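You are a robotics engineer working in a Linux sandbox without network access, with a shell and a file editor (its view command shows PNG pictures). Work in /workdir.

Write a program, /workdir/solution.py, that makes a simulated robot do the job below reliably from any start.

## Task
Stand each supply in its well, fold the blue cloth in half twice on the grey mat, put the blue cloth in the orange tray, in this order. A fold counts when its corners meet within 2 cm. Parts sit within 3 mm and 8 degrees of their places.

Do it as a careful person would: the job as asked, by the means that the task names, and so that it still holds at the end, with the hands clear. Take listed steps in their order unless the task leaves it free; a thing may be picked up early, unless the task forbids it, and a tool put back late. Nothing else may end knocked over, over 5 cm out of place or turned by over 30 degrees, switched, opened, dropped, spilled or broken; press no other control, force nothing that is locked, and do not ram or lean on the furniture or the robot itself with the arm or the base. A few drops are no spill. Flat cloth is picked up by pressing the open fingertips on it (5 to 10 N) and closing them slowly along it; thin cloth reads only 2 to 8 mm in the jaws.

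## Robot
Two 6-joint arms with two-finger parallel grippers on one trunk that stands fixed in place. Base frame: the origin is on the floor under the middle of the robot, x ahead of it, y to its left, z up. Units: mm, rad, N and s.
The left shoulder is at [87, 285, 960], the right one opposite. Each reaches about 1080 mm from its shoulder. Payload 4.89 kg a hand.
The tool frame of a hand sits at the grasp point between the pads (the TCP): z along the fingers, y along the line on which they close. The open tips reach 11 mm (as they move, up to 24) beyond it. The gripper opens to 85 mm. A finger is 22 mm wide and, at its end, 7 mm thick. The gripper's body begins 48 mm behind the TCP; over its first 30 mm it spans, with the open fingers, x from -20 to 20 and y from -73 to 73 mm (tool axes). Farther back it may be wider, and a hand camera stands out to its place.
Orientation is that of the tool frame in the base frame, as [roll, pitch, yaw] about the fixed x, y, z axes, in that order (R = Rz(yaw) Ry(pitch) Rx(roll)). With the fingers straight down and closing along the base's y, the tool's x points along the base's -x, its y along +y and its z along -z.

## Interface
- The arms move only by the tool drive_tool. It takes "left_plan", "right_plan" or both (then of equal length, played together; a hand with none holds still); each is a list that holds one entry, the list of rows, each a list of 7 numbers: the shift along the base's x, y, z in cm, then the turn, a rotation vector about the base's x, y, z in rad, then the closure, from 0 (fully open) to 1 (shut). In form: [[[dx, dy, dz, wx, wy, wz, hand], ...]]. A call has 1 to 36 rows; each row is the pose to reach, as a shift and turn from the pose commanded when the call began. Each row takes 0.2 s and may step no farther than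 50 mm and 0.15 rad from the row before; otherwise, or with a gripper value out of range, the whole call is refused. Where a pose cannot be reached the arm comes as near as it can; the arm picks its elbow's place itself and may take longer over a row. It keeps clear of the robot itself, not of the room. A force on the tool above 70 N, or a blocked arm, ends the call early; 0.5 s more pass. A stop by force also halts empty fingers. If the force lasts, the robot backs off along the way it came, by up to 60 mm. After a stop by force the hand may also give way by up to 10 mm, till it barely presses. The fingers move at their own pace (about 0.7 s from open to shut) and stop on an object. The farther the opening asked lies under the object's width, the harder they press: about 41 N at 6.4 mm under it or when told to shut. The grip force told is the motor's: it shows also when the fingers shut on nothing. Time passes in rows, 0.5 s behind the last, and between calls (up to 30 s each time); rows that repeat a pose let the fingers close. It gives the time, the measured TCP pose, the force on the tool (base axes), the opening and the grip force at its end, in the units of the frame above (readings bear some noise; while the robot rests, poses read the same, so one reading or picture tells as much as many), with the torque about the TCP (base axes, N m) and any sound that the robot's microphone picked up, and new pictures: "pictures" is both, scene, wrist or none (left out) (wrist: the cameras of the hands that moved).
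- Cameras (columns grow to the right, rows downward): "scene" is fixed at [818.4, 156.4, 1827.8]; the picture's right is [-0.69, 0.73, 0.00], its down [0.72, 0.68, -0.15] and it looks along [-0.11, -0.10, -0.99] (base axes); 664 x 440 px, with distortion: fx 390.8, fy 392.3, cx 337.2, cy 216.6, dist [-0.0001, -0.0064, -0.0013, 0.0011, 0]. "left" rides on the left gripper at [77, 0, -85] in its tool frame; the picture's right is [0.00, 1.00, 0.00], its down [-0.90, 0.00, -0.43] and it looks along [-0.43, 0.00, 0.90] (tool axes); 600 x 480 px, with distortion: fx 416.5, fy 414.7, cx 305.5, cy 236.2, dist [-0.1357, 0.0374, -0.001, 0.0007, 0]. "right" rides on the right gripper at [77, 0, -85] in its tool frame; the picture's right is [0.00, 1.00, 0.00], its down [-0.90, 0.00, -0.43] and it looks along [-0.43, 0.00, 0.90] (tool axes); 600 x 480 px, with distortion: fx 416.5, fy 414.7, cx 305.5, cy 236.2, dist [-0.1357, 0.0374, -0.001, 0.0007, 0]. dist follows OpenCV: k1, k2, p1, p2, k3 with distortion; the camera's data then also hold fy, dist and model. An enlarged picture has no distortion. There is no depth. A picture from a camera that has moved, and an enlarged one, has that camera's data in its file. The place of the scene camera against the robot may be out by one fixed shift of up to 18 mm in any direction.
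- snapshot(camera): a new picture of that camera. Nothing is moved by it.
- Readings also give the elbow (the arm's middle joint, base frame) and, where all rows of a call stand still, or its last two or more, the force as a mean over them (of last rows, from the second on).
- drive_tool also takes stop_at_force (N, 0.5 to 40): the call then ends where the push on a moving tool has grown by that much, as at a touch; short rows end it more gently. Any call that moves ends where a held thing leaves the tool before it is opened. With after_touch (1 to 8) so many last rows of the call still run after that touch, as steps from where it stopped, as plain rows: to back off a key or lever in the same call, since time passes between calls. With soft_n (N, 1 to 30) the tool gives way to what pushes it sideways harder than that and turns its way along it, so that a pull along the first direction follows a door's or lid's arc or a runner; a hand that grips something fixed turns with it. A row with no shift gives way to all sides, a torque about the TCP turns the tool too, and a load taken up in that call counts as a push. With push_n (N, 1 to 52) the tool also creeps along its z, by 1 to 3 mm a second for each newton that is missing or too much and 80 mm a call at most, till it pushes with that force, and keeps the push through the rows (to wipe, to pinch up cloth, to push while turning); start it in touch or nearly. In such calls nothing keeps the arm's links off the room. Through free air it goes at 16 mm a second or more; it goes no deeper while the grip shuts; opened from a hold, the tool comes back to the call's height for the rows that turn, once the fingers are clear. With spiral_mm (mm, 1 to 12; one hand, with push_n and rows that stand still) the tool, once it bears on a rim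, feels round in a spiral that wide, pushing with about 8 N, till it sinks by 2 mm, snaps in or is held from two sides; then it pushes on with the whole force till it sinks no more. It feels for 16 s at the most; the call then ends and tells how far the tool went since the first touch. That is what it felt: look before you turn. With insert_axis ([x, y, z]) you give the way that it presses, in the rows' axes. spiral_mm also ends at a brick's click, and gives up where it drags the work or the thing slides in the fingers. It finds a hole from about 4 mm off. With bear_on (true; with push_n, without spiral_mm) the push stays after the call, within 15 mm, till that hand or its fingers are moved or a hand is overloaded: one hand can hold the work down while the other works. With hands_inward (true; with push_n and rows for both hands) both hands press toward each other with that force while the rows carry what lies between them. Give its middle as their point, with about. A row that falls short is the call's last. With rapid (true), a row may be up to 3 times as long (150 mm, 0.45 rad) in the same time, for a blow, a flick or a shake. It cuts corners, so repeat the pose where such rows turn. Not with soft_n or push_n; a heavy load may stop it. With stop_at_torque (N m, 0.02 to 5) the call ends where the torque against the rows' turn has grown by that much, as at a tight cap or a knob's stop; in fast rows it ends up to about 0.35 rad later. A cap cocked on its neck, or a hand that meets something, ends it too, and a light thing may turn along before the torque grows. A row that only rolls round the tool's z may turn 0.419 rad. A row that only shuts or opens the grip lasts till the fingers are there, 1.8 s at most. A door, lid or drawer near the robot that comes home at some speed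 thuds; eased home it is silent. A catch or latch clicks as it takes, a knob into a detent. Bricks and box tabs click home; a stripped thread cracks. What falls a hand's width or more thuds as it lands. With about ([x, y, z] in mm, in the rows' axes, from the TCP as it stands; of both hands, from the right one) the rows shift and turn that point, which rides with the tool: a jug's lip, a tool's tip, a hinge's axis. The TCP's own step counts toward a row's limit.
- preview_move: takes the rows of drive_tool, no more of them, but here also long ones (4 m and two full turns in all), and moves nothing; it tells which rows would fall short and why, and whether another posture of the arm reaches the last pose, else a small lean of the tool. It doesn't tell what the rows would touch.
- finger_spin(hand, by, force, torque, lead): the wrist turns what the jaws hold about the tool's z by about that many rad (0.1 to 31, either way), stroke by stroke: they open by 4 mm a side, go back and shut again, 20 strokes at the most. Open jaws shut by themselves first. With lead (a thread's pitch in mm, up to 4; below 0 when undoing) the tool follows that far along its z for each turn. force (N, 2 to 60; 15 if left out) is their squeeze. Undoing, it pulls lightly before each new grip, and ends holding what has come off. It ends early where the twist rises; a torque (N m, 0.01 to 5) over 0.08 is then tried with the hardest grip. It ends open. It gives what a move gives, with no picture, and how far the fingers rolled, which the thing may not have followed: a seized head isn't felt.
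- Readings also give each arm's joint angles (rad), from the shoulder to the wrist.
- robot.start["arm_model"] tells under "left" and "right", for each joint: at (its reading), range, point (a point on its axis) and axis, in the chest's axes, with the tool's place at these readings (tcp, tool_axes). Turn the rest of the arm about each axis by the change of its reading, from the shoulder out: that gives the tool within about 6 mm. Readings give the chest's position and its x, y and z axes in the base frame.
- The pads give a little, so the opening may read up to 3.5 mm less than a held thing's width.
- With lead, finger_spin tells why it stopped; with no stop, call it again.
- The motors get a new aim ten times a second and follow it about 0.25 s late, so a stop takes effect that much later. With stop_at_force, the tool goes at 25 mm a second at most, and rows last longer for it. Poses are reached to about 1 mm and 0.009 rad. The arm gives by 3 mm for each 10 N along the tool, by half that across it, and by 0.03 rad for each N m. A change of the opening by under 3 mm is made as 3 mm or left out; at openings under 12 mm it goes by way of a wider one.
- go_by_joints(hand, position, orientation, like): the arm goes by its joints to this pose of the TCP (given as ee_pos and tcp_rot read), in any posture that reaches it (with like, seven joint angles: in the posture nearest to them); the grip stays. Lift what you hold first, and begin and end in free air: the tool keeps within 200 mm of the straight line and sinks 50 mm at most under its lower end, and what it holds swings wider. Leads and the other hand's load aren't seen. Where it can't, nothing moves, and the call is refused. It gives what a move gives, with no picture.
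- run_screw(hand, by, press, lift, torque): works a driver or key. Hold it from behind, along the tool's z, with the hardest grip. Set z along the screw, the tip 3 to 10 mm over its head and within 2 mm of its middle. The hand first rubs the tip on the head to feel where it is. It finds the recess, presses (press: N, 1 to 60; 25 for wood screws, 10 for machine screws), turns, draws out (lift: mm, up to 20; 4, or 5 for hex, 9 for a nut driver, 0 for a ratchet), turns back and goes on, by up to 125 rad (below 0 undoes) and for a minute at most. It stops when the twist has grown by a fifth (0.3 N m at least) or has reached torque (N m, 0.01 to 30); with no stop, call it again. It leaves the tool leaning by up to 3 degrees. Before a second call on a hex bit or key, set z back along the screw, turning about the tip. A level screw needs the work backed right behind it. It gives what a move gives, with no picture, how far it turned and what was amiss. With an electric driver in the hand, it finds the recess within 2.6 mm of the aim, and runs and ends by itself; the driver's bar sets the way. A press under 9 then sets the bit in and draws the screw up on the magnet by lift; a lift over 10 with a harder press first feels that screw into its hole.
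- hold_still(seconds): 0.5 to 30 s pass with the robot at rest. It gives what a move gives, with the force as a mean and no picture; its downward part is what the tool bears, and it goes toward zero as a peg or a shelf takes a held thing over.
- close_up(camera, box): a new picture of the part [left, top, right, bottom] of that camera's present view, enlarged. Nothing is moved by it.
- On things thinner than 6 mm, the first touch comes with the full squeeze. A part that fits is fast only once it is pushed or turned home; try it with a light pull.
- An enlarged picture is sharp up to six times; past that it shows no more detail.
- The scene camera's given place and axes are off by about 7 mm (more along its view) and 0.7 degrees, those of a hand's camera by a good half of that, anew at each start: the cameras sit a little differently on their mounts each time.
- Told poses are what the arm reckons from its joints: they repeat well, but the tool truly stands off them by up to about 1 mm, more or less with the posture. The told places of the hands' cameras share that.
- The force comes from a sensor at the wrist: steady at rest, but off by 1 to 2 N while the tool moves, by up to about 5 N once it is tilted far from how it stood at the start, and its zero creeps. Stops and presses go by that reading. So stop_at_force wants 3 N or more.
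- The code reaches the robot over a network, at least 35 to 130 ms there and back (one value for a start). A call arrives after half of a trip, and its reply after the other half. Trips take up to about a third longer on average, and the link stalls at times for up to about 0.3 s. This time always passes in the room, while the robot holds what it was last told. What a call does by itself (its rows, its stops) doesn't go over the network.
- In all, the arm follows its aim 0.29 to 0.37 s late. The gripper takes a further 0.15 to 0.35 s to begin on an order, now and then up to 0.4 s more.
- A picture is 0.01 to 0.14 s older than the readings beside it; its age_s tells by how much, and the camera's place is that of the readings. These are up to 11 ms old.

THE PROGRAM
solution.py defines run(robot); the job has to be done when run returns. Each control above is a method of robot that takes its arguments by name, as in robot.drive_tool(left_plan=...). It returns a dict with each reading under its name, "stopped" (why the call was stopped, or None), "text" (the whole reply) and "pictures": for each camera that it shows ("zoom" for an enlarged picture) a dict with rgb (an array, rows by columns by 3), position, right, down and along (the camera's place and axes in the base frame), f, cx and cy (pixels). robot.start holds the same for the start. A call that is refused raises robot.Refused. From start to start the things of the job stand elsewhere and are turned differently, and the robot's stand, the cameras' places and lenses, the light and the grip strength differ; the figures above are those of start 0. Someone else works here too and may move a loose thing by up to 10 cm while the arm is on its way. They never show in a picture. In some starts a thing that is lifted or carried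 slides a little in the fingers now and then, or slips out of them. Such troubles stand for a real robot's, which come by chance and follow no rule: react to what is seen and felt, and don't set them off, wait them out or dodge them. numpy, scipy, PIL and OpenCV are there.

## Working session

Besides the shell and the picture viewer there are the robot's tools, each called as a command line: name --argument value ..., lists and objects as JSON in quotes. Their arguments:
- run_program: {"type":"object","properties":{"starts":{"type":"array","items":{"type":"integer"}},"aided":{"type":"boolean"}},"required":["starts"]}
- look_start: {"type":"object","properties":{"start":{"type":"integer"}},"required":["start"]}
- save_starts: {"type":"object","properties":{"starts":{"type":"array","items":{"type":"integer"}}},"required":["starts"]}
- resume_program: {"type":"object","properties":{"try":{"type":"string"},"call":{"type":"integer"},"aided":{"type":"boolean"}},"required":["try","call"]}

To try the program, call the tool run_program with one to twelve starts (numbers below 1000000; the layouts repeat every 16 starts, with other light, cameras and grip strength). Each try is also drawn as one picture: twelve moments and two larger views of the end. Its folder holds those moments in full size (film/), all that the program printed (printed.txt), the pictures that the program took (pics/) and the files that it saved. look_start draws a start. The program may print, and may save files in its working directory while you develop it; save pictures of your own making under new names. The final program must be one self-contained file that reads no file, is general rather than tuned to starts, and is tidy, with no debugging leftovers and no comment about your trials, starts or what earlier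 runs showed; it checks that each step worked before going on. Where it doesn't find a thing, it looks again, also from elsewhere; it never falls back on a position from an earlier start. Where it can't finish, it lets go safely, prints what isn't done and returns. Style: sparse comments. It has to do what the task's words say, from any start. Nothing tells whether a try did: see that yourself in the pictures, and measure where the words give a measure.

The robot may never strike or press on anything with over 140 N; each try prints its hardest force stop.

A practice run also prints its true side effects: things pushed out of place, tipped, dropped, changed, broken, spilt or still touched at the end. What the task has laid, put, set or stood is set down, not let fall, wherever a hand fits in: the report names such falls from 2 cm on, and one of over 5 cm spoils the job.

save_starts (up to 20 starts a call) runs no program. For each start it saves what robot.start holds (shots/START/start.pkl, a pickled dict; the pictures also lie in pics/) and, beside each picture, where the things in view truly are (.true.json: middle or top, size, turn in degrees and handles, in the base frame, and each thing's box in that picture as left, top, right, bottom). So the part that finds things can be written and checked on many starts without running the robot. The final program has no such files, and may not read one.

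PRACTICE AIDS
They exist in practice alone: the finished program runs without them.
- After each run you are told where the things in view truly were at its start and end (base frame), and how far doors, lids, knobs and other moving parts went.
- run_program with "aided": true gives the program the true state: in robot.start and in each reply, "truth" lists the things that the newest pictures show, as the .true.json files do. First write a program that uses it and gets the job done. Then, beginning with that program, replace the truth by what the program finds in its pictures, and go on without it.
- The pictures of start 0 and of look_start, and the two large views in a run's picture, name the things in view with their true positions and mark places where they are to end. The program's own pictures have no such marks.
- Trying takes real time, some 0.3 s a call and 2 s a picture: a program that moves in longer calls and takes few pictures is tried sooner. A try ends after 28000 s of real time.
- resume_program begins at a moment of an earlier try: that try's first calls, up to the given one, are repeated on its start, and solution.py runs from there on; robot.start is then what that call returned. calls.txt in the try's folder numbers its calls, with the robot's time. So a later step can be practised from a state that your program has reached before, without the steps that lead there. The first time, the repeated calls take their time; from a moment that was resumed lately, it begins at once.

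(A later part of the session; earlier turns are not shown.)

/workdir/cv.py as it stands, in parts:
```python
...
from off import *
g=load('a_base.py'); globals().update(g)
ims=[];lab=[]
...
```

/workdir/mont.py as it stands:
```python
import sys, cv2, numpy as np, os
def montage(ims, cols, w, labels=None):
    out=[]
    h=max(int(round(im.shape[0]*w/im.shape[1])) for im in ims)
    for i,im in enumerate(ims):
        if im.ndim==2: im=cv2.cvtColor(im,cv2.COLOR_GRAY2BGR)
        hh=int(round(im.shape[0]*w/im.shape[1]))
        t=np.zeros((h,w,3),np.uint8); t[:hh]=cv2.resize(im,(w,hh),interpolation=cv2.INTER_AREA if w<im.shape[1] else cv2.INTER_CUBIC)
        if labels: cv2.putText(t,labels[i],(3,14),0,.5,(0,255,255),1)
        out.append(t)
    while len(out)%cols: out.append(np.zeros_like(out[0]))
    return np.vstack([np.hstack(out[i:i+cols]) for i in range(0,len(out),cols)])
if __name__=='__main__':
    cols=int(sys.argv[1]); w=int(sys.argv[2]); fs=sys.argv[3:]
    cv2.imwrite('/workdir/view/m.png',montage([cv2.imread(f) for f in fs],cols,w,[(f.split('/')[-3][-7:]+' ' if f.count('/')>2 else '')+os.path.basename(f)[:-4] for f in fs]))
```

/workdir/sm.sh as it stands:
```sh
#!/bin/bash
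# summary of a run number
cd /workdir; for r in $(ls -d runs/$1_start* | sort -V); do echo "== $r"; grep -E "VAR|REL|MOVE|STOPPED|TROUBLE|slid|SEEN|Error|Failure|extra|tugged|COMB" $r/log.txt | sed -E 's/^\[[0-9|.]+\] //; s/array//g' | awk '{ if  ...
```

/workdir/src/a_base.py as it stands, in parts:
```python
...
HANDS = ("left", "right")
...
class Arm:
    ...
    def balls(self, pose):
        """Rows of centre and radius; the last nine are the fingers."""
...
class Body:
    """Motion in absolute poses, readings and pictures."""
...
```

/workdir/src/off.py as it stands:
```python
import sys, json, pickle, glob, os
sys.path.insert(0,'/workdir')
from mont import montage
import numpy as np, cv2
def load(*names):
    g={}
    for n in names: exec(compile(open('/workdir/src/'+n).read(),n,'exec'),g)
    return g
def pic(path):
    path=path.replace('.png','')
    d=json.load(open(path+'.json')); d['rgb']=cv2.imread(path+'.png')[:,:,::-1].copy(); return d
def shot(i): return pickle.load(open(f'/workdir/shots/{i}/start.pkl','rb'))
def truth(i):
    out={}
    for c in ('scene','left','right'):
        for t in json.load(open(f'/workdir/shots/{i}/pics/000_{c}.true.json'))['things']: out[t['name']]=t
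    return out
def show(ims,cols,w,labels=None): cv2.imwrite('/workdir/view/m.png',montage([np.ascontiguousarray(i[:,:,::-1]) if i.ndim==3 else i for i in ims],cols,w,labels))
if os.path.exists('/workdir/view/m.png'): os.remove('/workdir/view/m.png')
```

run_program --starts '[0,2,3,4,5,6,8,9,10,11,13,14]' --aided true

```text
start 0: the program ran to its end; ended at 372 s after 164 calls; force stops 0; side effects: none; picture: runs/037_start0/film.png
truly, at the start (base frame, mm): glue stick middle [796.0, 233.0, 784.0], turned -140.0 degrees; small alcohol bottle middle [713.0, 355.0, 792.0], turned -173.0 degrees; grease pot middle [834.0, 333.0, 768.0], turned -11.0 degrees; dust brush middle [747.0, 413.0, 779.0], turned -75.0 degrees; scouring block middle [739.0, 298.0, 770.0], turned -80.0 degrees; blue cloth middle [824.0, -6.0, 763.0], its own corners [[841.0, 119.0, 757.0], [834.0, 20.0, 743.0], [895.0, -69.0, 765.0], [726.0, 4.0, 743.0]], 31% lying open; grey mat top [865.0, 0.0, 742.0], turned -90.0 degrees; care tray top [850.0, -320.0, 744.0], turned -90.0 degrees
truly, at the end (base frame, mm): glue stick middle [796.0, 233.0, 784.0], turned -140.0 degrees; small alcohol bottle middle [713.0, 355.0, 792.0], turned -173.0 degrees; grease pot middle [834.0, 333.0, 768.0], turned -11.0 degrees; dust brush middle [747.0, 413.0, 779.0], turned -75.0 degrees; scouring block middle [739.0, 298.0, 770.0], turned -80.0 degrees; blue cloth middle [843.0, -307.0, 748.0], its own corners [[790.0, -249.0, 753.0], [782.0, -251.0, 750.0], [782.0, -247.0, 749.0], [784.0, -244.0, 745.0]], 27% lying open; grey mat top [865.0, 0.0, 742.0], turned -90.0 degrees; care tray top [850.0, -320.0, 744.0], turned -90.0 degrees

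start 2: the program ran to its end; ended at 237 s after 118 calls; force stops 0; side effects: none; picture: runs/037_start2/film.png
truly, at the start (base frame, mm): glue stick middle [742.0, 267.0, 784.0], turned -133.0 degrees; small alcohol bottle middle [747.0, 171.0, 792.0], turned 13.0 degrees; grease pot middle [691.0, 213.0, 768.0], turned 10.0 degrees; dust brush middle [749.0, 341.0, 779.0], turned -82.0 degrees; scouring block middle [667.0, 461.0, 770.0], turned -125.0 degrees; blue cloth middle [765.0, -79.0, 760.0], its own corners [[751.0, 22.0, 743.0], [792.0, -55.0, 743.0], [854.0, -129.0, 743.0], [676.0, -105.0, 743.0]], 30% lying open; grey mat top [815.0, -50.0, 742.0], turned -90.0 degrees; care tray top [800.0, -370.0, 744.0], turned -90.0 degrees; orange tray middle [800.0, -370.0, 751.0], turned -90.0 degrees
truly, at the end (base frame, mm): glue stick middle [742.0, 267.0, 784.0], turned -133.0 degrees; small alcohol bottle middle [747.0, 171.0, 792.0], turned 13.0 degrees; grease pot middle [691.0, 213.0, 768.0], turned 10.0 degrees; dust brush middle [749.0, 341.0, 779.0], turned -82.0 degrees; scouring block middle [667.0, 461.0, 770.0], turned -125.0 degrees; blue cloth middle [812.0, -53.0, 745.0], its own corners [[807.0, 123.0, 764.0], [982.0, -40.0, 746.0], [825.0, -233.0, 745.0], [647.0, -54.0, 743.0]], 92% lying open; grey mat top [815.0, -50.0, 742.0], turned -90.0 degrees; care tray top [800.0, -370.0, 744.0], turned -90.0 degrees; orange tray middle [800.0, -370.0, 751.0], turned -90.0 degrees
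Traceback (most recent call last):
  File "solution.py", line 1445, in run
    _run(robot)
    ~~~~^^^^^^^
  File "solution.py", line 1426, in run
    q=c.spread()
  File "solution.py", line 1249, in spread
    raise Failure("the cloth could not be spread")
<run_path>.Failure: the cloth could not be spread

start 3: the program ran to its end; ended at 135 s after 76 calls; force stops 0; side effects: none; picture: runs/037_start3/film.png
truly, at the start (base frame, mm): glue stick middle [828.0, 563.0, 784.0], turned 91.0 degrees; small alcohol bottle middle [681.0, 275.0, 792.0], turned -94.0 degrees; grease pot middle [685.0, 467.0, 768.0], turned -75.0 degrees; dust brush middle [654.0, 393.0, 779.0], turned -100.0 degrees; scouring block middle [707.0, 333.0, 770.0], turned 101.0 degrees; blue cloth middle [755.0, 26.0, 760.0], its own corners [[741.0, 140.0, 744.0], [780.0, 48.0, 743.0], [845.0, -38.0, 743.0], [661.0, 13.0, 743.0]], 30% lying open; grey mat top [815.0, 50.0, 742.0], turned -90.0 degrees; care tray top [800.0, -270.0, 744.0], turned -90.0 degrees; orange tray middle [800.0, -270.0, 751.0], turned -90.0 degrees
truly, at the end (base frame, mm): glue stick middle [828.0, 563.0, 784.0], turned 91.0 degrees; small alcohol bottle middle [681.0, 275.0, 792.0], turned -94.0 degrees; grease pot middle [685.0, 467.0, 768.0], turned -75.0 degrees; dust brush middle [654.0, 393.0, 779.0], turned -100.0 degrees; scouring block middle [707.0, 333.0, 770.0], turned 101.0 degrees; blue cloth middle [705.0, -4.0, 742.0], its own corners [[582.0, -131.0, 726.0], [594.0, 119.0, 728.0], [833.0, 115.0, 750.0], [830.0, -127.0, 743.0]], 96% lying open; grey mat top [815.0, 50.0, 742.0], turned -90.0 degrees; care tray top [800.0, -270.0, 744.0], turned -90.0 degrees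; orange tray middle [800.0, -270.0, 751.0], turned -90.0 degrees

start 4: the program ran to its end; ended at 306 s after 116 calls; force stops 0; side effects: none; picture: runs/037_start4/film.png
truly, at the start (base frame, mm): glue stick middle [947.0, -231.0, 784.0], turned -8.0 degrees; small alcohol bottle middle [741.0, -318.0, 792.0], turned -26.0 degrees; grease pot middle [693.0, -275.0, 768.0], turned 82.0 degrees; dust brush middle [826.0, -261.0, 779.0], turned -168.0 degrees; scouring block middle [874.0, -82.0, 770.0], turned -144.0 degrees; blue cloth middle [601.0, -594.0, 759.0], its own corners [[692.0, -513.0, 743.0], [635.0, -599.0, 743.0], [606.0, -702.0, 746.0], [533.0, -524.0, 743.0]], 33% lying open; grey mat top [576.0, -576.0, 742.0], turned -135.0 degrees; care tray top [339.0, -792.0, 744.0], turned -135.0 degrees; orange tray middle [339.0, -792.0, 751.0], turned -135.0 degrees
truly, at the end (base frame, mm): glue stick middle [947.0, -231.0, 784.0], turned -8.0 degrees; small alcohol bottle middle [741.0, -318.0, 792.0], turned -26.0 degrees; grease pot middle [693.0, -275.0, 768.0], turned 82.0 degrees; dust brush middle [826.0, -261.0, 779.0], turned -168.0 degrees; scouring block middle [874.0, -82.0, 770.0], turned -144.0 degrees; blue cloth middle [546.0, -481.0, 749.0], its own corners [[708.0, -480.0, 743.0], [543.0, -601.0, 743.0], [373.0, -478.0, 746.0], [567.0, -316.0, 741.0]], 73% lying open; grey mat top [576.0, -576.0, 742.0], turned -135.0 degrees; care tray top [339.0, -792.0, 744.0], turned -135.0 degrees
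Traceback (most recent call last):
  File "solution.py", line 1445, in run
    _run(robot)
    ~~~~^^^^^^^
  File "solution.py", line 1426, in run
    q=c.spread()
  File "solution.py", line 1249, in spread
    raise Failure("the cloth could not be spread")
<run_path>.Failure: the cloth could not be spread

start 5: the program ran to its end; ended at 358 s after 170 calls; force stops 0; side effects: none; picture: runs/037_start5/film.png
truly, at the start (base frame, mm): glue stick middle [771.0, 306.0, 784.0], turned 52.0 degrees; small alcohol bottle middle [735.0, 197.0, 793.0], turned -2.0 degrees; grease pot middle [708.0, 483.0, 768.0], turned -30.0 degrees; dust brush middle [827.0, 461.0, 779.0], turned -52.0 degrees; scouring block middle [696.0, 377.0, 770.0], turned 158.0 degrees; blue cloth middle [908.0, -4.0, 760.0], its own corners [[872.0, 100.0, 743.0], [911.0, 12.0, 743.0], [1003.0, -34.0, 743.0], [819.0, -42.0, 743.0]], 31% lying open; grey mat top [865.0, 0.0, 742.0], turned -90.0 degrees; care tray top [850.0, -320.0, 744.0], turned -90.0 degrees
truly, at the end (base frame, mm): glue stick middle [771.0, 306.0, 784.0], turned 52.0 degrees; small alcohol bottle middle [735.0, 197.0, 793.0], turned -2.0 degrees; grease pot middle [708.0, 483.0, 768.0], turned -30.0 degrees; dust brush middle [827.0, 461.0, 779.0], turned -52.0 degrees; scouring block middle [696.0, 377.0, 770.0], turned 158.0 degrees; blue cloth middle [840.0, -324.0, 748.0], its own corners [[781.0, -387.0, 751.0], [783.0, -385.0, 745.0], [779.0, -379.0, 752.0], [783.0, -384.0, 752.0]], 27% lying open; grey mat top [865.0, 0.0, 742.0], turned -90.0 degrees; care tray top [850.0, -320.0, 744.0], turned -90.0 degrees

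start 6: the program ran to its end; ended at 157 s after 86 calls; force stops 0; side effects: none; picture: runs/037_start6/film.png
truly, at the start (base frame, mm): glue stick middle [797.0, 190.0, 784.0], turned -104.0 degrees; small alcohol bottle middle [690.0, 417.0, 792.0], turned -92.0 degrees; grease pot middle [694.0, 339.0, 768.0], turned -96.0 degrees; dust brush middle [646.0, 245.0, 779.0], turned -93.0 degrees; scouring block middle [785.0, 288.0, 770.0], turned -160.0 degrees; blue cloth middle [774.0, -30.0, 761.0], its own corners [[764.0, 78.0, 743.0], [785.0, -15.0, 743.0], [860.0, -85.0, 743.0], [682.0, -43.0, 743.0]], 30% lying open; grey mat top [815.0, -50.0, 742.0], turned -90.0 degrees; care tray top [800.0, -370.0, 744.0], turned -90.0 degrees; orange tray middle [800.0, -370.0, 751.0], turned -90.0 degrees
truly, at the end (base frame, mm): glue stick middle [797.0, 190.0, 784.0], turned -104.0 degrees; small alcohol bottle middle [690.0, 417.0, 792.0], turned -92.0 degrees; grease pot middle [694.0, 339.0, 768.0], turned -96.0 degrees; dust brush middle [646.0, 245.0, 779.0], turned -93.0 degrees; scouring block middle [785.0, 288.0, 770.0], turned -160.0 degrees; blue cloth middle [708.0, -51.0, 743.0], its own corners [[589.0, 77.0, 729.0], [835.0, 77.0, 743.0], [835.0, -178.0, 743.0], [583.0, -178.0, 732.0]], 96% lying open; grey mat top [815.0, -50.0, 742.0], turned -90.0 degrees; care tray top [800.0, -370.0, 744.0], turned -90.0 degrees; orange tray middle [800.0, -370.0, 751.0], turned -90.0 degrees

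start 8: the program ran to its end; ended at 458 s after 216 calls; force stops 0; side effects: none; picture: runs/037_start8/film.png
truly, at the start (base frame, mm): glue stick middle [632.0, 152.0, 784.0], turned -168.0 degrees; small alcohol bottle middle [697.0, 156.0, 792.0], turned -67.0 degrees; grease pot middle [731.0, 69.0, 768.0], turned 19.0 degrees; dust brush middle [758.0, 304.0, 779.0], turned -116.0 degrees; scouring block middle [786.0, 423.0, 770.0], turned -149.0 degrees; blue cloth middle [814.0, -185.0, 757.0], its own corners [[901.0, -93.0, 744.0], [843.0, -170.0, 743.0], [870.0, -285.0, 743.0], [706.0, -166.0, 743.0]], 36% lying open; grey mat top [815.0, -150.0, 742.0], turned -90.0 degrees; care tray top [800.0, -470.0, 744.0], turned -90.0 degrees
truly, at the end (base frame, mm): glue stick middle [632.0, 152.0, 784.0], turned -168.0 degrees; small alcohol bottle middle [697.0, 156.0, 792.0], turned -67.0 degrees; grease pot middle [731.0, 69.0, 768.0], turned 19.0 degrees; dust brush middle [758.0, 304.0, 779.0], turned -116.0 degrees; scouring block middle [786.0, 423.0, 770.0], turned -149.0 degrees; blue cloth middle [804.0, -469.0, 748.0], its own corners [[735.0, -524.0, 745.0], [738.0, -524.0, 754.0], [754.0, -534.0, 745.0], [754.0, -533.0, 747.0]], 26% lying open; grey mat top [815.0, -150.0, 742.0], turned -90.0 degrees; care tray top [800.0, -470.0, 744.0], turned -90.0 degrees; orange tray middle [800.0, -470.0, 751.0], turned -90.0 degrees

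start 9: the program ran to its end; ended at 458 s after 219 calls; force stops 0; side effects: none; picture: runs/037_start9/film.png
truly, at the start (base frame, mm): glue stick middle [741.0, 253.0, 784.0], turned -86.0 degrees; small alcohol bottle middle [781.0, 408.0, 792.0], turned -90.0 degrees; grease pot middle [768.0, 178.0, 768.0], turned -150.0 degrees; dust brush middle [743.0, 302.0, 779.0], turned -102.0 degrees; scouring block middle [701.0, 208.0, 770.0], turned 96.0 degrees; blue cloth middle [823.0, -65.0, 762.0], its own corners [[818.0, 45.0, 744.0], [847.0, -39.0, 743.0], [904.0, -114.0, 743.0], [732.0, -85.0, 743.0]], 30% lying open; care tray top [850.0, -370.0, 744.0], turned -90.0 degrees; orange tray middle [850.0, -370.0, 751.0], turned -90.0 degrees
truly, at the end (base frame, mm): glue stick middle [741.0, 253.0, 784.0], turned -86.0 degrees; small alcohol bottle middle [781.0, 408.0, 792.0], turned -90.0 degrees; grease pot middle [768.0, 178.0, 768.0], turned -150.0 degrees; dust brush middle [743.0, 302.0, 779.0], turned -102.0 degrees; scouring block middle [701.0, 208.0, 770.0], turned 96.0 degrees; blue cloth middle [839.0, -358.0, 748.0], its own corners [[780.0, -300.0, 747.0], [779.0, -294.0, 745.0], [789.0, -296.0, 749.0], [778.0, -306.0, 748.0]], 27% lying open; grey mat top [865.0, -50.0, 742.0], turned -90.0 degrees; care tray top [850.0, -370.0, 744.0], turned -90.0 degrees

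start 10: the program ran to its end; ended at 289 s after 140 calls; force stops 0; side effects: none; picture: runs/037_start10/film.png
truly, at the start (base frame, mm): glue stick middle [764.0, 356.0, 784.0], turned 42.0 degrees; small alcohol bottle middle [638.0, 215.0, 792.0], turned 168.0 degrees; grease pot middle [759.0, 126.0, 768.0], turned -16.0 degrees; dust brush middle [695.0, 297.0, 779.0], turned -116.0 degrees; scouring block middle [721.0, 222.0, 770.0], turned -77.0 degrees; blue cloth middle [815.0, -89.0, 758.0], its own corners [[831.0, 24.0, 743.0], [843.0, -72.0, 743.0], [884.0, -160.0, 743.0], [717.0, -87.0, 743.0]], 33% lying open; grey mat top [815.0, -100.0, 742.0], turned -90.0 degrees; care tray top [800.0, -420.0, 744.0], turned -90.0 degrees; orange tray middle [800.0, -420.0, 751.0], turned -90.0 degrees
truly, at the end (base frame, mm): glue stick middle [764.0, 356.0, 784.0], turned 42.0 degrees; small alcohol bottle middle [638.0, 215.0, 792.0], turned 168.0 degrees; grease pot middle [759.0, 126.0, 768.0], turned -16.0 degrees; dust brush middle [695.0, 297.0, 779.0], turned -116.0 degrees; scouring block middle [721.0, 222.0, 770.0], turned -77.0 degrees; blue cloth middle [792.0, -416.0, 748.0], its own corners [[736.0, -356.0, 752.0], [739.0, -352.0, 745.0], [736.0, -349.0, 748.0], [735.0, -356.0, 749.0]], 27% lying open; grey mat top [815.0, -100.0, 742.0], turned -90.0 degrees; care tray top [800.0, -420.0, 744.0], turned -90.0 degrees; orange tray middle [800.0, -420.0, 751.0], turned -90.0 degrees

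start 11: the program ran to its end; ended at 329 s after 161 calls; force stops 0; side effects: none; picture: runs/037_start11/film.png
truly, at the start (base frame, mm): glue stick middle [798.0, 350.0, 784.0], turned 110.0 degrees; small alcohol bottle middle [763.0, 197.0, 792.0], turned 157.0 degrees; grease pot middle [651.0, 201.0, 768.0], turned 49.0 degrees; dust brush middle [636.0, 254.0, 779.0], turned -105.0 degrees; scouring block middle [670.0, 357.0, 770.0], turned 136.0 degrees; blue cloth middle [866.0, -179.0, 760.0], its own corners [[856.0, -70.0, 752.0], [832.0, -152.0, 743.0], [940.0, -272.0, 753.0], [782.0, -162.0, 743.0]], 34% lying open; grey mat top [815.0, -150.0, 742.0], turned -90.0 degrees; care tray top [800.0, -470.0, 744.0], turned -90.0 degrees; orange tray middle [800.0, -470.0, 751.0], turned -90.0 degrees
truly, at the end (base frame, mm): glue stick middle [798.0, 350.0, 784.0], turned 110.0 degrees; small alcohol bottle middle [763.0, 197.0, 792.0], turned 157.0 degrees; grease pot middle [651.0, 201.0, 768.0], turned 49.0 degrees; dust brush middle [636.0, 254.0, 779.0], turned -105.0 degrees; scouring block middle [670.0, 357.0, 770.0], turned 136.0 degrees; blue cloth middle [788.0, -468.0, 748.0], its own corners [[732.0, -405.0, 752.0], [738.0, -405.0, 745.0], [737.0, -404.0, 747.0], [731.0, -402.0, 749.0]], 27% lying open; grey mat top [815.0, -150.0, 742.0], turned -90.0 degrees; care tray top [800.0, -470.0, 744.0], turned -90.0 degrees; orange tray middle [800.0, -470.0, 751.0], turned -90.0 degrees

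start 13: the program ran to its end; ended at 397 s after 186 calls; force stops 0; side effects: none; picture: runs/037_start13/film.png
truly, at the start (base frame, mm): glue stick middle [658.0, 247.0, 784.0], turned 48.0 degrees; small alcohol bottle middle [732.0, 240.0, 792.0], turned -35.0 degrees; grease pot middle [691.0, 316.0, 768.0], turned 31.0 degrees; dust brush middle [778.0, 444.0, 779.0], turned -91.0 degrees; scouring block middle [663.0, 375.0, 770.0], turned 71.0 degrees; blue cloth middle [823.0, -48.0, 759.0], its own corners [[791.0, 59.0, 744.0], [824.0, -27.0, 743.0], [923.0, -108.0, 743.0], [728.0, -76.0, 743.0]], 33% lying open; grey mat top [815.0, 0.0, 742.0], turned -90.0 degrees; care tray top [800.0, -320.0, 744.0], turned -90.0 degrees; orange tray middle [800.0, -320.0, 751.0], turned -90.0 degrees
truly, at the end (base frame, mm): glue stick middle [658.0, 247.0, 784.0], turned 48.0 degrees; small alcohol bottle middle [732.0, 240.0, 792.0], turned -35.0 degrees; grease pot middle [691.0, 316.0, 768.0], turned 31.0 degrees; dust brush middle [778.0, 444.0, 779.0], turned -91.0 degrees; scouring block middle [663.0, 375.0, 770.0], turned 71.0 degrees; blue cloth middle [803.0, -318.0, 749.0], its own corners [[747.0, -266.0, 745.0], [751.0, -278.0, 750.0], [741.0, -254.0, 749.0], [747.0, -259.0, 751.0]], 27% lying open; grey mat top [815.0, 0.0, 742.0], turned -90.0 degrees; care tray top [800.0, -320.0, 744.0], turned -90.0 degrees

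start 14: the program ran to its end; ended at 191 s after 89 calls; force stops 0; side effects: none; picture: runs/037_start14/film.png
truly, at the start (base frame, mm): glue stick middle [708.0, 268.0, 784.0], turned 149.0 degrees; small alcohol bottle middle [743.0, 350.0, 792.0], turned 128.0 degrees; grease pot middle [633.0, 201.0, 768.0], turned 135.0 degrees; dust brush middle [754.0, 402.0, 779.0], turned -92.0 degrees; scouring block middle [638.0, 325.0, 770.0], turned -11.0 degrees; blue cloth middle [827.0, 24.0, 760.0], its own corners [[838.0, 137.0, 744.0], [839.0, 51.0, 743.0], [913.0, -40.0, 743.0], [756.0, -18.0, 743.0]], 33% lying open; grey mat top [815.0, 0.0, 742.0], turned -90.0 degrees; care tray top [800.0, -320.0, 744.0], turned -90.0 degrees; orange tray middle [800.0, -320.0, 751.0], turned -90.0 degrees
truly, at the end (base frame, mm): glue stick middle [708.0, 268.0, 784.0], turned 149.0 degrees; small alcohol bottle middle [743.0, 350.0, 792.0], turned 128.0 degrees; grease pot middle [633.0, 201.0, 768.0], turned 135.0 degrees; dust brush middle [754.0, 402.0, 779.0], turned -92.0 degrees; scouring block middle [638.0, 325.0, 770.0], turned -11.0 degrees; blue cloth middle [706.0, 54.0, 743.0], its own corners [[835.0, 175.0, 743.0], [832.0, -71.0, 743.0], [585.0, -74.0, 729.0], [587.0, 179.0, 727.0]], 94% lying open; grey mat top [815.0, 0.0, 742.0], turned -90.0 degrees; care tray top [800.0, -320.0, 744.0], turned -90.0 degrees; orange tray middle [800.0, -320.0, 751.0], turned -90.0 degrees
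```

```bash
cd /workdir; ./sm.sh 037 | cut -c1-200; for s in 3 6 14; do grep -h -E "overhang|foldplan|flat pinch|laid|TT:" runs/037_start$s/log.txt | cut -c1-420; done
```

```text
== runs/037_start0
(0.31) S e-8 (0.68) S e-3 (0.83) COMB
slide (0.86) TUG (0.96) TUG (0.98) slide REL edge 123 -129 6|-127 -123 -8|-119 131 -14|123 122 1  0.95 gaps 250 243 251 254 356 350
(0.95) (0.51) REL F1 2 -125 3|-1 -127 4|-3 125 20|1 126 0  0.51 gaps 4 20 251 253 251 253
REL P1 0 -125 3|-2 -127 4|-0 127 13|2 126 0  0.51 gaps 3 13 251 254 252 253
slide REL edge -126 -4 -6|-128 -1 -2|127 3 13|126 2 0  0.51 gaps 5 13 252 255 254 254
(0.51) (0.27) REL F2 -3 -1 9|3 3 7|1 -0 6|-1 -2 0  0.27 gaps 7 7 9 4 5 9
REL P2 -3 -1 7|3 3 6|1 -0 5|-2 -2 0  0.27 gaps 6 6 7 3 5 9
slide REL edge -0 4 0|-1 -3 -5|-2 -1 -8|4 1 -19  0.28 gaps 9 13 20 4 10 16
(0.28) REL TRAY -5 -2 13|-0 4 7|2 1 6|3 -2 2  0.27 gaps 10 5 14 4 11 9
REL P3 -5 -3 10|-1 4 7|2 1 6|3 -2 2  0.27 gaps 9 5 11 4 9 9

== runs/037_start2
(0.3) S e-6 (0.8) COMB
slide (0.81) COMB
slide (0.77) TUG (0.82) TUG (0.87) TUG (0.88) TUG (0.88) TUG (0.88) S e0 (0.89) TUG     raise Failure("the cloth could not be spread")
<run_path>.Failure: the cloth could not be spread

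== runs/037_start3
(0.3) S e-11 (0.84) TUG (0.94) TUG (0.97) slide REL edge -126 -128 -14|-118 123 -15|121 123 8|123 -117 0  0.95 gaps 251 240 250 240 353 340
(0.95) slide REL edge -127 -125 -17|-116 125 -15|123 121 7|121 -121 0  0.96 gaps 250 242 249 240 352 341
(0.96) TT TT TT 
== runs/037_start4
(0.33) slide (0.35) slide (0.36) slide (0.37) S e-9 (0.6) slide (0.6) slide (0.6) D (0.47) slide (0.49) slide (0.49) S e-9     raise Failure("the cloth could not be spread")
<run_path>.Failure: the cloth could not be spread

== runs/037_start5
(0.31) slide (0.38) slide (0.42) S e-4 (0.94) TUG (0.98) TUG (1.0) slide REL edge -125 131 -13|126 122 0|124 -128 5|-126 -126 -11  1.0 gaps 251 251 257 250 360 354
(1.0) (0.52) REL F1 2 127 8|1 124 0|-1 -126 4|-3 -125 5  0.52 gaps 9 2 252 250 253 249
REL P1 3 127 6|1 124 0|-1 -126 3|-4 -125 5  0.52 gaps 7 4 252 250 253 249
slide REL edge 128 3 5|125 4 0|-127 -4 -8|-127 -2 -3  0.51 gaps 6 5 255 252 255 252
(0.51) slide REL edge 129 1 5|126 2 0|-128 -2 -7|-127 -0 -1  0.51 gaps 6 6 255 253 256 252
(0.51) (0.28) REL F2 2 1 3|-1 2 0|-2 -4 7|2 0 5  0.28 gaps 4 5 2 9 7 6
REL P2 2 1 3|-1 2 0|-2 -4 7|2 0 4  0.28 gaps 4 6 1 9 7 5
slide REL edge -2 -3 -15|8 -0 -24|-4 4 -7|-2 -1 -13  0.28 gaps 14 8 3 21 11 15
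(0.28) REL TRAY 4 3 18|-5 1 2|0 -5 18|1 1 19  0.26 gaps 18 6 3 18 9 18
REL P3 3 2 8|-0 2 2|-2 -5 9|-1 1 9  0.27 gaps 7 6 4 10 8 7

== runs/037_start6
(0.3) S e-3 (0.83) TUG (0.86) COMB
slide (0.88) TUG (0.97) TUG (1.0) slide REL edge -121 128 -14|125 127 0|124 -128 0|-128 -127 -11  0.96 gaps 246 252 255 255 355 359
(0.96) TT TT TT 
== runs/037_start8
(0.36) S e-3 (0.87) TUG (0.93) TUG (0.94) TUG (0.94) TUG (0.95) TUG (0.94) S e7 (0.96) TUG (0.98) slide REL edge -125 128 -2|123 122 6|127 -126 0|-124 -124 10  0.98 gaps 248 251 252 248 358 349
(0.98) slide REL edge -127 126 -5|120 125 6|129 -126 0|-123 -126 8  0.96 gaps 247 252 252 251 359 349
(0.96) (0.51) REL F1 -2 126 11|-4 127 -1|4 -127 0|3 -127 2  0.51 gaps 12 2 253 254 253 254
REL P1 -2 129 3|-4 129 -2|3 -129 0|2 -129 2  0.52 gaps 5 2 257 257 257 257
slide REL edge -130 5 -4|-123 3 -16|126 -4 0|126 -4 2  0.51 gaps 14 2 256 250 256 250
(0.51) slide REL edge -130 -0 -6|-122 -2 -17|126 2 0|125 1 2  0.51 gaps 14 2 255 249 256 248
(0.51) (0.28) REL F2 13 -4 4|9 -6 16|-11 5 0|-11 5 2  0.28 gaps 13 2 25 27 26 26
REL P2 13 -4 3|10 -5 11|-11 4 0|-11 4 2  0.28 gaps 9 2 25 25 25 25
slide REL edge -5 11 -7|-4 10 5|4 -10 -5|4 -11 0  0.28 gaps 12 5 25 24 23 23
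(0.28) REL TRAY 4 -11 2|2 -8 12|-2 10 2|-3 9 4  0.26 gaps 10 2 21 21 21 20
REL P3 4 -11 2|2 -8 11|-2 10 2|-3 9 4  0.26 gaps 9 2 21 21 21 20

== runs/037_start9
(0.3) S e-3 (0.86) TUG (0.92) TUG (0.93) TUG (0.93) TUG (0.93) TUG (0.93) S e4 (0.93) TUG (0.98) slide REL edge -125 127 -10|127 125 0|123 -125 9|-125 -128 -4  0.97 gaps 252 248 255 250 354 357
(0.97) slide REL edge -126 126 -12|126 126 0|124 -124 9|-124 -128 -5  0.98 gaps 252 248 254 250 354 356
(0.98) (0.51) REL F1 -3 126 8|3 126 0|2 -124 8|-2 -127 7  0.51 gaps 10 5 253 250 250 253
REL P1 -2 126 7|4 127 0|1 -124 5|-4 -129 5  0.51 gaps 9 6 255 251 251 255
slide REL edge 126 3 8|126 -3 0|-124 -3 -13|-128 3 -9  0.49 gaps 10 8 255 250 251 254
(0.49) slide REL edge 126 -0 8|127 -6 0|-125 0 -8|-129 6 -3  0.5 gaps 10 9 255 252 252 256
(0.5) (0.26) REL F2 1 3 1|-0 -3 0|-6 -5 7|6 4 3  0.26 gaps 6 16 5 9 12 10
REL P2 0 3 1|-0 -3 0|-5 -5 6|5 4 3  0.26 gaps 6 15 5 8 11 10
slide REL edge -0 -3 -11|3 1 -23|-2 8 -3|-1 -6 -11  0.27 gaps 13 16 3 22 14 15
(0.27) REL TRAY 1 2 5|5 -2 2|-3 -7 11|-3 7 6  0.27 gaps 7 15 6 14 12 13
REL P3 0 2 4|5 -2 2|-3 -7 6|-2 7 5  0.27 gaps 6 15 6 11 10 12

== runs/037_start10
(0.33) S e-8 (0.94) TUG (0.99) slide REL edge 132 124 0|119 -131 0|-131 -119 -1|-120 125 -14  0.98 gaps 255 245 252 250 358 351
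(0.98) (0.52) REL F1 -1 128 0|-3 -125 0|4 -129 1|-0 125 10  0.52 gaps 253 254 10 8 257 250
REL P1 -1 128 0|-3 -125 0|4 -129 2|-0 126 7  0.52 gaps 253 255 7 8 257 251
slide REL edge -127 4 -9|125 -8 0|129 -2 2|-127 5 3  0.52 gaps 252 256 12 7 256 252
(0.52) slide REL edge -127 0 -10|125 -4 0|128 2 2|-127 1 2  0.53 gaps 252 255 12 7 255 252
(0.53) (0.27) REL F2 -0 1 8|-2 -5 0|3 1 2|-0 2 3  0.27 gaps 10 3 5 8 7 8
REL P2 -0 1 8|-2 -5 0|3 1 2|-0 2 3  0.27 gaps 10 3 5 8 7 8
slide REL edge -4 -2 1|8 3 -16|-2 1 -13|-2 -2 -8  0.28 gaps 21 6 9 11 14 13
(0.28) REL TRAY -1 3 9|-1 -2 2|3 -3 5|-1 3 6  0.27 gaps 9 7 3 5 8 6
REL P3 -2 2 9|-1 -3 2|3 -3 5|-1 3 6  0.27 gaps 9 7 3 5 8 7

== runs/037_start11
(0.34) S (0.32) S e-3 (0.91) TUG (0.98) TUG (1.0) slide REL edge 127 132 0|126 -125 0|-127 -131 -1|-126 124 -12  1.0 gaps 257 255 253 253 365 355
(1.0) (0.52) REL F1 -0 129 0|-3 -127 0|2 -130 3|2 128 5  0.52 gaps 256 258 5 7 259 255
REL P1 -0 129 0|-3 -127 0|1 -130 2|2 128 4  0.52 gaps 256 258 5 5 259 255
slide REL edge -127 4 -13|125 -8 0|128 -3 2|-127 6 -7  0.51 gaps 253 255 6 6 256 252
(0.51) slide REL edge -127 2 -10|125 -5 0|129 -0 2|-128 4 -5  0.52 gaps 252 257 5 7 256 253
(0.52) (0.27) REL F2 2 4 7|-4 -6 0|-1 -3 2|3 5 3  0.27 gaps 14 9 4 5 9 13
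REL P2 2 4 7|-4 -6 0|-1 -3 2|3 5 3  0.27 gaps 14 9 4 5 9 13
slide REL edge -6 -1 -4|10 2 -16|3 1 -11|-6 -1 -10  0.28 gaps 20 9 6 9 12 17
(0.28) REL TRAY 1 2 9|-3 -2 2|-2 -2 4|4 1 6  0.27 gaps 9 7 4 2 7 9
REL P3 1 2 9|-3 -2 2|-2 -2 4|4 1 6  0.27 gaps 9 7 4 2 7 9

== runs/037_start13
(0.33) S e2 (0.75) S e-5 (0.84) TUG (0.85) TUG (0.86) COMB
slide (0.87) TUG (0.97) slide REL edge 119 -128 1|-117 -121 -17|-127 128 -2|126 122 0  0.95 gaps 237 253 250 250 355 344
(0.95) (0.51) REL F1 -1 -126 0|-2 -116 12|7 122 0|-4 121 0  0.51 gaps 16 11 247 239 249 237
REL P1 -2 -127 0|-2 -117 12|7 124 0|-4 121 0  0.51 gaps 16 11 248 241 251 238
slide REL edge 126 -14 0|116 -13 12|-122 18 -2|-120 8 -2  0.51 gaps 16 10 248 241 251 238
(0.51) slide REL edge 127 -6 0|117 -5 12|-124 11 -5|-121 -0 -7  0.51 gaps 16 12 248 242 252 239
(0.51) (0.28) REL F2 -5 -5 0|-13 -2 10|11 7 14|7 0 14  0.28 gaps 13 8 19 25 24 20
REL P2 -4 -6 0|-15 -3 5|12 8 3|7 1 5  0.28 gaps 12 9 14 29 21 22
slide REL edge 7 1 -2|14 -7 2|-14 3 -4|-6 3 0  0.28 gaps 11 9 13 30 21 22
(0.28) REL TRAY -1 1 2|-13 7 7|11 -3 8|3 -5 10  0.27 gaps 14 9 11 26 15 19
REL P3 -2 1 2|-13 7 7|11 -3 6|3 -4 8  0.27 gaps 14 8 9 26 14 19

== runs/037_start14
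(0.33) S e-16 (0.74) S e-3 (0.86) COMB
slide (0.9) TUG (0.94) TUG (0.98) slide REL edge 125 123 0|123 -123 0|-124 -127 -14|-123 126 -16  0.94 gaps 246 253 249 247 353 350
(0.94) TT TT TT 
[298] seen overhang [10.304 12.588]
[298] overhang [20.553 14.   ] [ 583.  120.  589. -130.  837. -124.  835.  124.]
[324] seen overhang [10.845 14.126]
[324] overhang [20.267 17.978] [ 583.  122.  585. -128.  833. -128.  835.  122.]
[324] foldplan 0.9
[328|125.6] TT: L(568.9 102.5 780.1;-1.44 1.28 -0.01) F(2.9 0.8 -0.3) w75.2 R(579.7 -105.9 782.2;1.51 1.26 0.02) F(-2.6 -0.7 1.1) w75.2 left hand out of reach, approached as far as the arm can: row 18 (row 18: the arm would meet the other arm; short by 11.0 mm and 0.052 rad) right hand out of reach, approached as far as the arm can: row 18 (row 18: the arm would meet the other arm; short by 13.0 mm and 0.052 rad) sto
[332|129.2] TT: L(558.5 131.2 781.5;-1.49 1.32 -0.01) F(2.8 0.8 0.4) w75.2 R(564.7 -135.7 783.2;1.54 1.31 0.01) F(-3.4 -0.2 1.1) w75.2 left hand out of reach, approached as far as the arm can: row 3 (row 3: the arm would meet the other arm; short by 10.0 mm and 0.017 rad) right hand out of reach, approached as far as the arm can: row 3 (row 3: the arm would meet the other arm; short by 10.0 mm and 0.017 rad) stops so
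[336|133.0] TT: L(557.4 118.9 758.5;-1.55 1.40 0.00) F(2.2 1.1 1.1) w75.2 R(558.7 -116.5 751.9;1.56 1.41 0.00) F(-3.1 -0.9 2.2) w75.2 left hand out of reach, approached as far as the arm can: row 3 (row 3: the arm would meet the other arm; short by 21.0 mm and 0.035 rad) right hand out of reach, approached as far as the arm can: row 3 (row 3: the arm would meet the other arm; short by 11.0 mm and 0.017 rad) stops so 
[374] seen overhang [ 0.541 12.959]
[374] overhang [19.195 17.432] [ 581.   74.  582. -176.  833. -178.  834.   78.]
[374] foldplan 1.0
[379|146.9] TT: L(561.1 56.9 758.4;-1.69 1.33 -0.28) F(3.1 5.2 -0.7) w75.2 R(561.1 -155.1 759.2;-1.63 1.32 -0.30) F(2.3 -3.4 -6.8) w75.2 left hand out of reach, approached as far as the arm can: row 28 (row 28: the arm would meet the other arm; short by 7.0 mm and 0.035 rad) right hand out of reach, approached as far as the arm can: row 28 (row 28: the arm would meet the other arm; short by 7.0 mm and 0.052 rad) ('58
[383|150.1] TT: L(552.3 98.2 778.9;-1.70 1.33 -0.28) F(2.2 5.3 -0.2) w75.2 R(549.5 -197.8 779.2;-1.66 1.33 -0.30) F(3.1 -3.2 -6.6) w75.2 left hand out of reach, approached as far as the arm can: row 2 (row 2: the arm would meet the other arm; short by 12.0 mm and 0.017 rad) right hand out of reach, approached as far as the arm can: row 2 (row 2: the arm would meet the other arm; short by 12.0 mm and 0.035 rad) stops 
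[387|154.9] TT: L(555.1 52.9 801.2;-1.74 1.39 -0.29) F(3.4 5.3 -0.3) w75.2 R(554.4 -156.7 794.7;-1.77 1.39 -0.33) F(3.2 -3.7 -6.7) w75.2 left hand out of reach, approached as far as the arm can: row 8 (row 8: the arm would meet the other arm; short by 20.0 mm and 0.0 rad) right hand out of reach, approached as far as the arm can: row 8 (row 8: the arm would meet the other arm; short by 12.0 mm and 0.0 rad) stops so f
[433] seen overhang [26.148 11.934]
[433] overhang [20.521 20.646] [584. 188. 583. -69. 837. -68. 843. 179.]
[433] foldplan 1.0
[437|182.1] TT: L(563.6 168.7 750.4;-1.41 1.37 0.26) F(-0.7 0.1 -0.7) w74.9 R(557.6 -49.0 743.5;1.76 1.39 0.32) F(-1.1 -5.3 0.6) w75.1 left hand out of reach, approached as far as the arm can: row 21 (row 21: the arm would meet the other arm; short by 10.0 mm and 0.035 rad) ('835 175 743|832 -71 743|585 -74 729|587 179 727', 0.94, 752.0)
[441|185.6] TT: L(558.5 175.8 749.1;-1.41 1.39 0.27) F(-0.6 0.1 -0.3) w74.9 R(558.5 -48.9 744.0;1.76 1.39 0.32) F(-1.1 -5.6 0.0) w75.1 left hand out of reach, approached as far as the arm can: row 2 (row 2: the arm would meet the other arm; short by 9.0 mm and 0.0 rad) ('835 175 743|832 -71 743|585 -74 729|587 179 727', 0.94, 752.0)
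[445|188.9] TT: L(552.1 199.1 761.8;-1.41 1.39 0.27) F(-1.0 -0.2 -0.8) w74.9 R(553.0 -80.6 760.9;1.76 1.38 0.32) F(-1.5 -5.0 0.0) w75.1 stops so far: 1 stopped in row 2 (left hand): the arm was blocked (arm near the other arm); the commanded pose is now the measured one ('835 175 743|832 -71 743|585 -74 729|587 179 727', 0.94, 752.0)
```

```bash
cd /workdir && tail -4 runs/037_start14/calls.txt | cut -c1-600; python3 - <<'E'
import sys; sys.path.insert(0,'/workdir/src')
from off import *
import re
g=load('a_base.py'); globals().update(g)
class R: pass
r=R(); r.start=shot(0); b=Body(r)
print(b.arm['left'].__dict__)
for f in sorted(glob.glob('runs/03[67]_start*/log.txt')):
  for l in open(f):
    m=re.findall(r'[LR]\(([^)]*)\)',l)
    if len(m)==2 and ('would meet the other' in l or 'at edge' in l):
        P=[np.array(x.replace(';',' ').split(),float) for x in m]
        x,y=[b.arm[h].balls(p) for h,p in zip(HANDS,P)]
        D=(cdist(x[:,:3],y[:,:3])-x[:,3:]-y[:,3]).reshape(9,9,9,9).min((1,3))
        o=np.argsort(D.ravel())[:4]
        print(f[5:-8],'BAD' if 'meet' in l else 'ok ',P[0][3:],P[1][3:],[(int(k//9),int(k%9),round(D.ravel()[k])) for k in o])
E
python3 mont.py 2 700 runs/037_start14/film/11*.png runs/037_start3/film/11*.png
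```

```text
86 188.0 s drive_tool
87 188.9 s drive_tool
88 189.9 s drive_tool
89 190.9 s drive_tool
{'base': array([ 60.168, 419.976, 960.2  ]), 'offset': np.float64(-134.00384), 'upper': 425.0249544241116, 'fore': 392.0245893394737, 'wrist': np.float64(100.01012999999995), 'pitch_limit': 4.76475, 'tool': np.float64(242.06865)}
036_start0 ok  [-1.59  1.42 -0.03] [-1.59  1.42 -0.03] [(6, 6, 16), (5, 6, 35), (7, 6, 61), (8, 6, 72)]
036_start1 ok  [-1.52  1.42  0.07] [1.58 1.27 0.01] [(6, 6, 42), (6, 5, 68), (5, 6, 68), (1, 1, 76)]
036_start10 ok  [-1.56  1.42  0.02] [-1.58  1.27 -0.01] [(6, 6, 15), (5, 6, 35), (7, 6, 59), (8, 6, 72)]
036_start11 ok  [-1.73  1.4  -0.27] [-1.68  1.11 -0.24] [(5, 6, 40), (6, 6, 43), (7, 6, 54), (8, 6, 64)]
036_start12 ok  [-1.79  1.38 -0.36] [-1.76  1.25 -0.32] [(5, 6, 38), (6, 6, 43), (7, 6, 54), (8, 6, 61)]
036_start14 ok  [-1.49  1.42  0.12] [-1.47  1.27  0.13] [(6, 6, 13), (5, 6, 39), (1, 1, 61), (7, 6, 71)]
036_start15 ok  [-1.71  1.24 -0.26] [-1.56  1.42  0.01] [(6, 6, 49), (5, 6, 60), (7, 6, 80), (1, 1, 88)]
036_start2 ok  [-1.52  1.42  0.11] [1.65 1.26 0.18] [(1, 1, 65), (6, 6, 65), (0, 1, 77), (1, 0, 79)]
036_start3 BAD [-1.5   1.34 -0.02] [-1.47  1.38  0.03] [(6, 6, 28), (1, 1, 37), (5, 6, 47), (1, 0, 50)]
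036_start3 BAD [-1.51  1.35 -0.02] [-1.48  1.38  0.02] [(1, 1, 87), (1, 0, 100), (0, 1, 101), (6, 6, 106)]
036_start3 BAD [-1.58  1.42 -0.  ] [-1.56  1.42  0.01] [(6, 6, 20), (1, 1, 35), (5, 6, 41), (1, 0, 47)]
036_start6 BAD [-1.67  1.33 -0.24] [-1.57  1.33 -0.22] [(6, 6, 36), (1, 1, 36), (5, 6, 39), (0, 1, 49)]
036_start6 BAD [-1.67  1.34 -0.24] [-1.58  1.34 -0.21] [(1, 1, 88), (0, 1, 101), (1, 0, 103), (6, 6, 113)]
036_start6 BAD [-1.71  1.4  -0.25] [-1.71  1.4  -0.24] [(6, 6, 35), (1, 1, 36), (5, 6, 37), (0, 1, 47)]
036_start7 ok  [-1.74  1.39 -0.27] [-1.76  1.39 -0.31] [(5, 6, 31), (6, 6, 32), (7, 6, 50), (8, 6, 56)]
036_start8 ok  [-1.73  1.4  -0.27] [-1.55  1.13  0.02] [(6, 6, 51), (5, 6, 59), (7, 6, 75), (8, 6, 87)]
037_start0 ok  [-1.61  1.42 -0.06] [-1.41  1.4   0.27] [(6, 6, 50), (5, 6, 75), (7, 6, 103), (8, 6, 114)]
037_start0 ok  [-1.74  1.39 -0.28] [1.99 1.28 0.66] [(6, 6, 41), (6, 5, 58), (8, 8, 58), (5, 5, 61)]
037_start10 ok  [-1.57  1.42  0.  ] [ 1.52  1.12 -0.05] [(6, 6, 59), (6, 5, 83), (5, 6, 84), (5, 5, 108)]
037_start10 ok  [-1.74  1.4  -0.31] [1.85 1.03 0.54] [(6, 6, 51), (8, 8, 58), (6, 5, 62), (5, 5, 63)]
037_start11 ok  [-1.73  1.39 -0.27] [-1.56  1.12  0.01] [(6, 6, 67), (5, 6, 77), (7, 6, 94), (8, 6, 105)]
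037_start11 ok  [-1.96  1.29 -0.63] [1.69 1.1  0.25] [(6, 6, 48), (8, 8, 56), (5, 6, 59), (5, 5, 60)]
037_start13 ok  [-1.59  1.26 -0.02] [1.58 1.42 0.  ] [(1, 1, 67), (6, 6, 67), (1, 0, 80), (0, 1, 80)]
037_start13 ok  [-1.87  1.18 -0.54] [1.88 1.18 0.55] [(8, 8, 49), (6, 6, 56), (5, 5, 66), (5, 6, 72)]
037_start14 BAD [-1.41  1.37  0.26] [1.76 1.39 0.32] [(1, 1, 36), (1, 0, 49), (0, 1, 50), (0, 0, 62)]
037_start14 BAD [-1.41  1.39  0.27] [1.76 1.39 0.32] [(1, 1, 36), (1, 0, 49), (0, 1, 50), (0, 0, 63)]
037_start3 BAD [-1.44  1.28 -0.01] [1.51 1.26 0.02] [(6, 6, 63), (1, 1, 71), (0, 1, 85), (1, 0, 85)]
037_start3 BAD [-1.49  1.32 -0.01] [1.54 1.31 0.01] [(1, 1, 86), (0, 1, 100), (1, 0, 100), (0, 0, 114)]
037_start3 BAD [-1.55  1.4   0.  ] [1.56 1.41 0.  ] [(1, 1, 36), (0, 1, 50), (1, 0, 50), (0, 0, 63)]
037_start5 ok  [-1.59  1.41 -0.02] [1.57 1.42 0.  ] [(6, 6, 64), (1, 1, 80), (5, 6, 91), (6, 5, 91)]
037_start5 ok  [-1.72  1.4  -0.27] [2.14 1.14 0.89] [(8, 8, 54), (6, 6, 62), (6, 5, 70), (5, 5, 71)]
037_start6 BAD [-1.69  1.33 -0.28] [-1.63  1.32 -0.3 ] [(1, 1, 36), (6, 6, 47), (5, 6, 47), (1, 0, 49)]
037_start6 BAD [-1.7   1.33 -0.28] [-1.66  1.33 -0.3 ] [(1, 1, 88), (1, 0, 102), (0, 1, 102), (0, 0, 116)]
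037_start6 BAD [-1.74  1.39 -0.29] [-1.77  1.39 -0.33] [(1, 1, 35), (5, 6, 43), (6, 6, 44), (1, 0, 48)]
037_start8 ok  [-1.58  1.42 -0.01] [-1.42  1.1   0.28] [(6, 6, 60), (5, 6, 83), (7, 6, 106), (6, 5, 121)]
037_start8 ok  [-1.74  1.4  -0.29] [1.85 1.03 0.54] [(6, 6, 48), (8, 8, 57), (6, 5, 60), (5, 5, 60)]
037_start9 ok  [-1.55  1.42  0.01] [1.58 1.42 0.02] [(6, 6, 61), (1, 1, 77), (6, 5, 88), (5, 6, 88)]
037_start9 ok  [-1.79  1.38 -0.35] [1.92 1.31 0.58] [(6, 6, 37), (8, 8, 55), (6, 5, 56), (5, 5, 57)]
```

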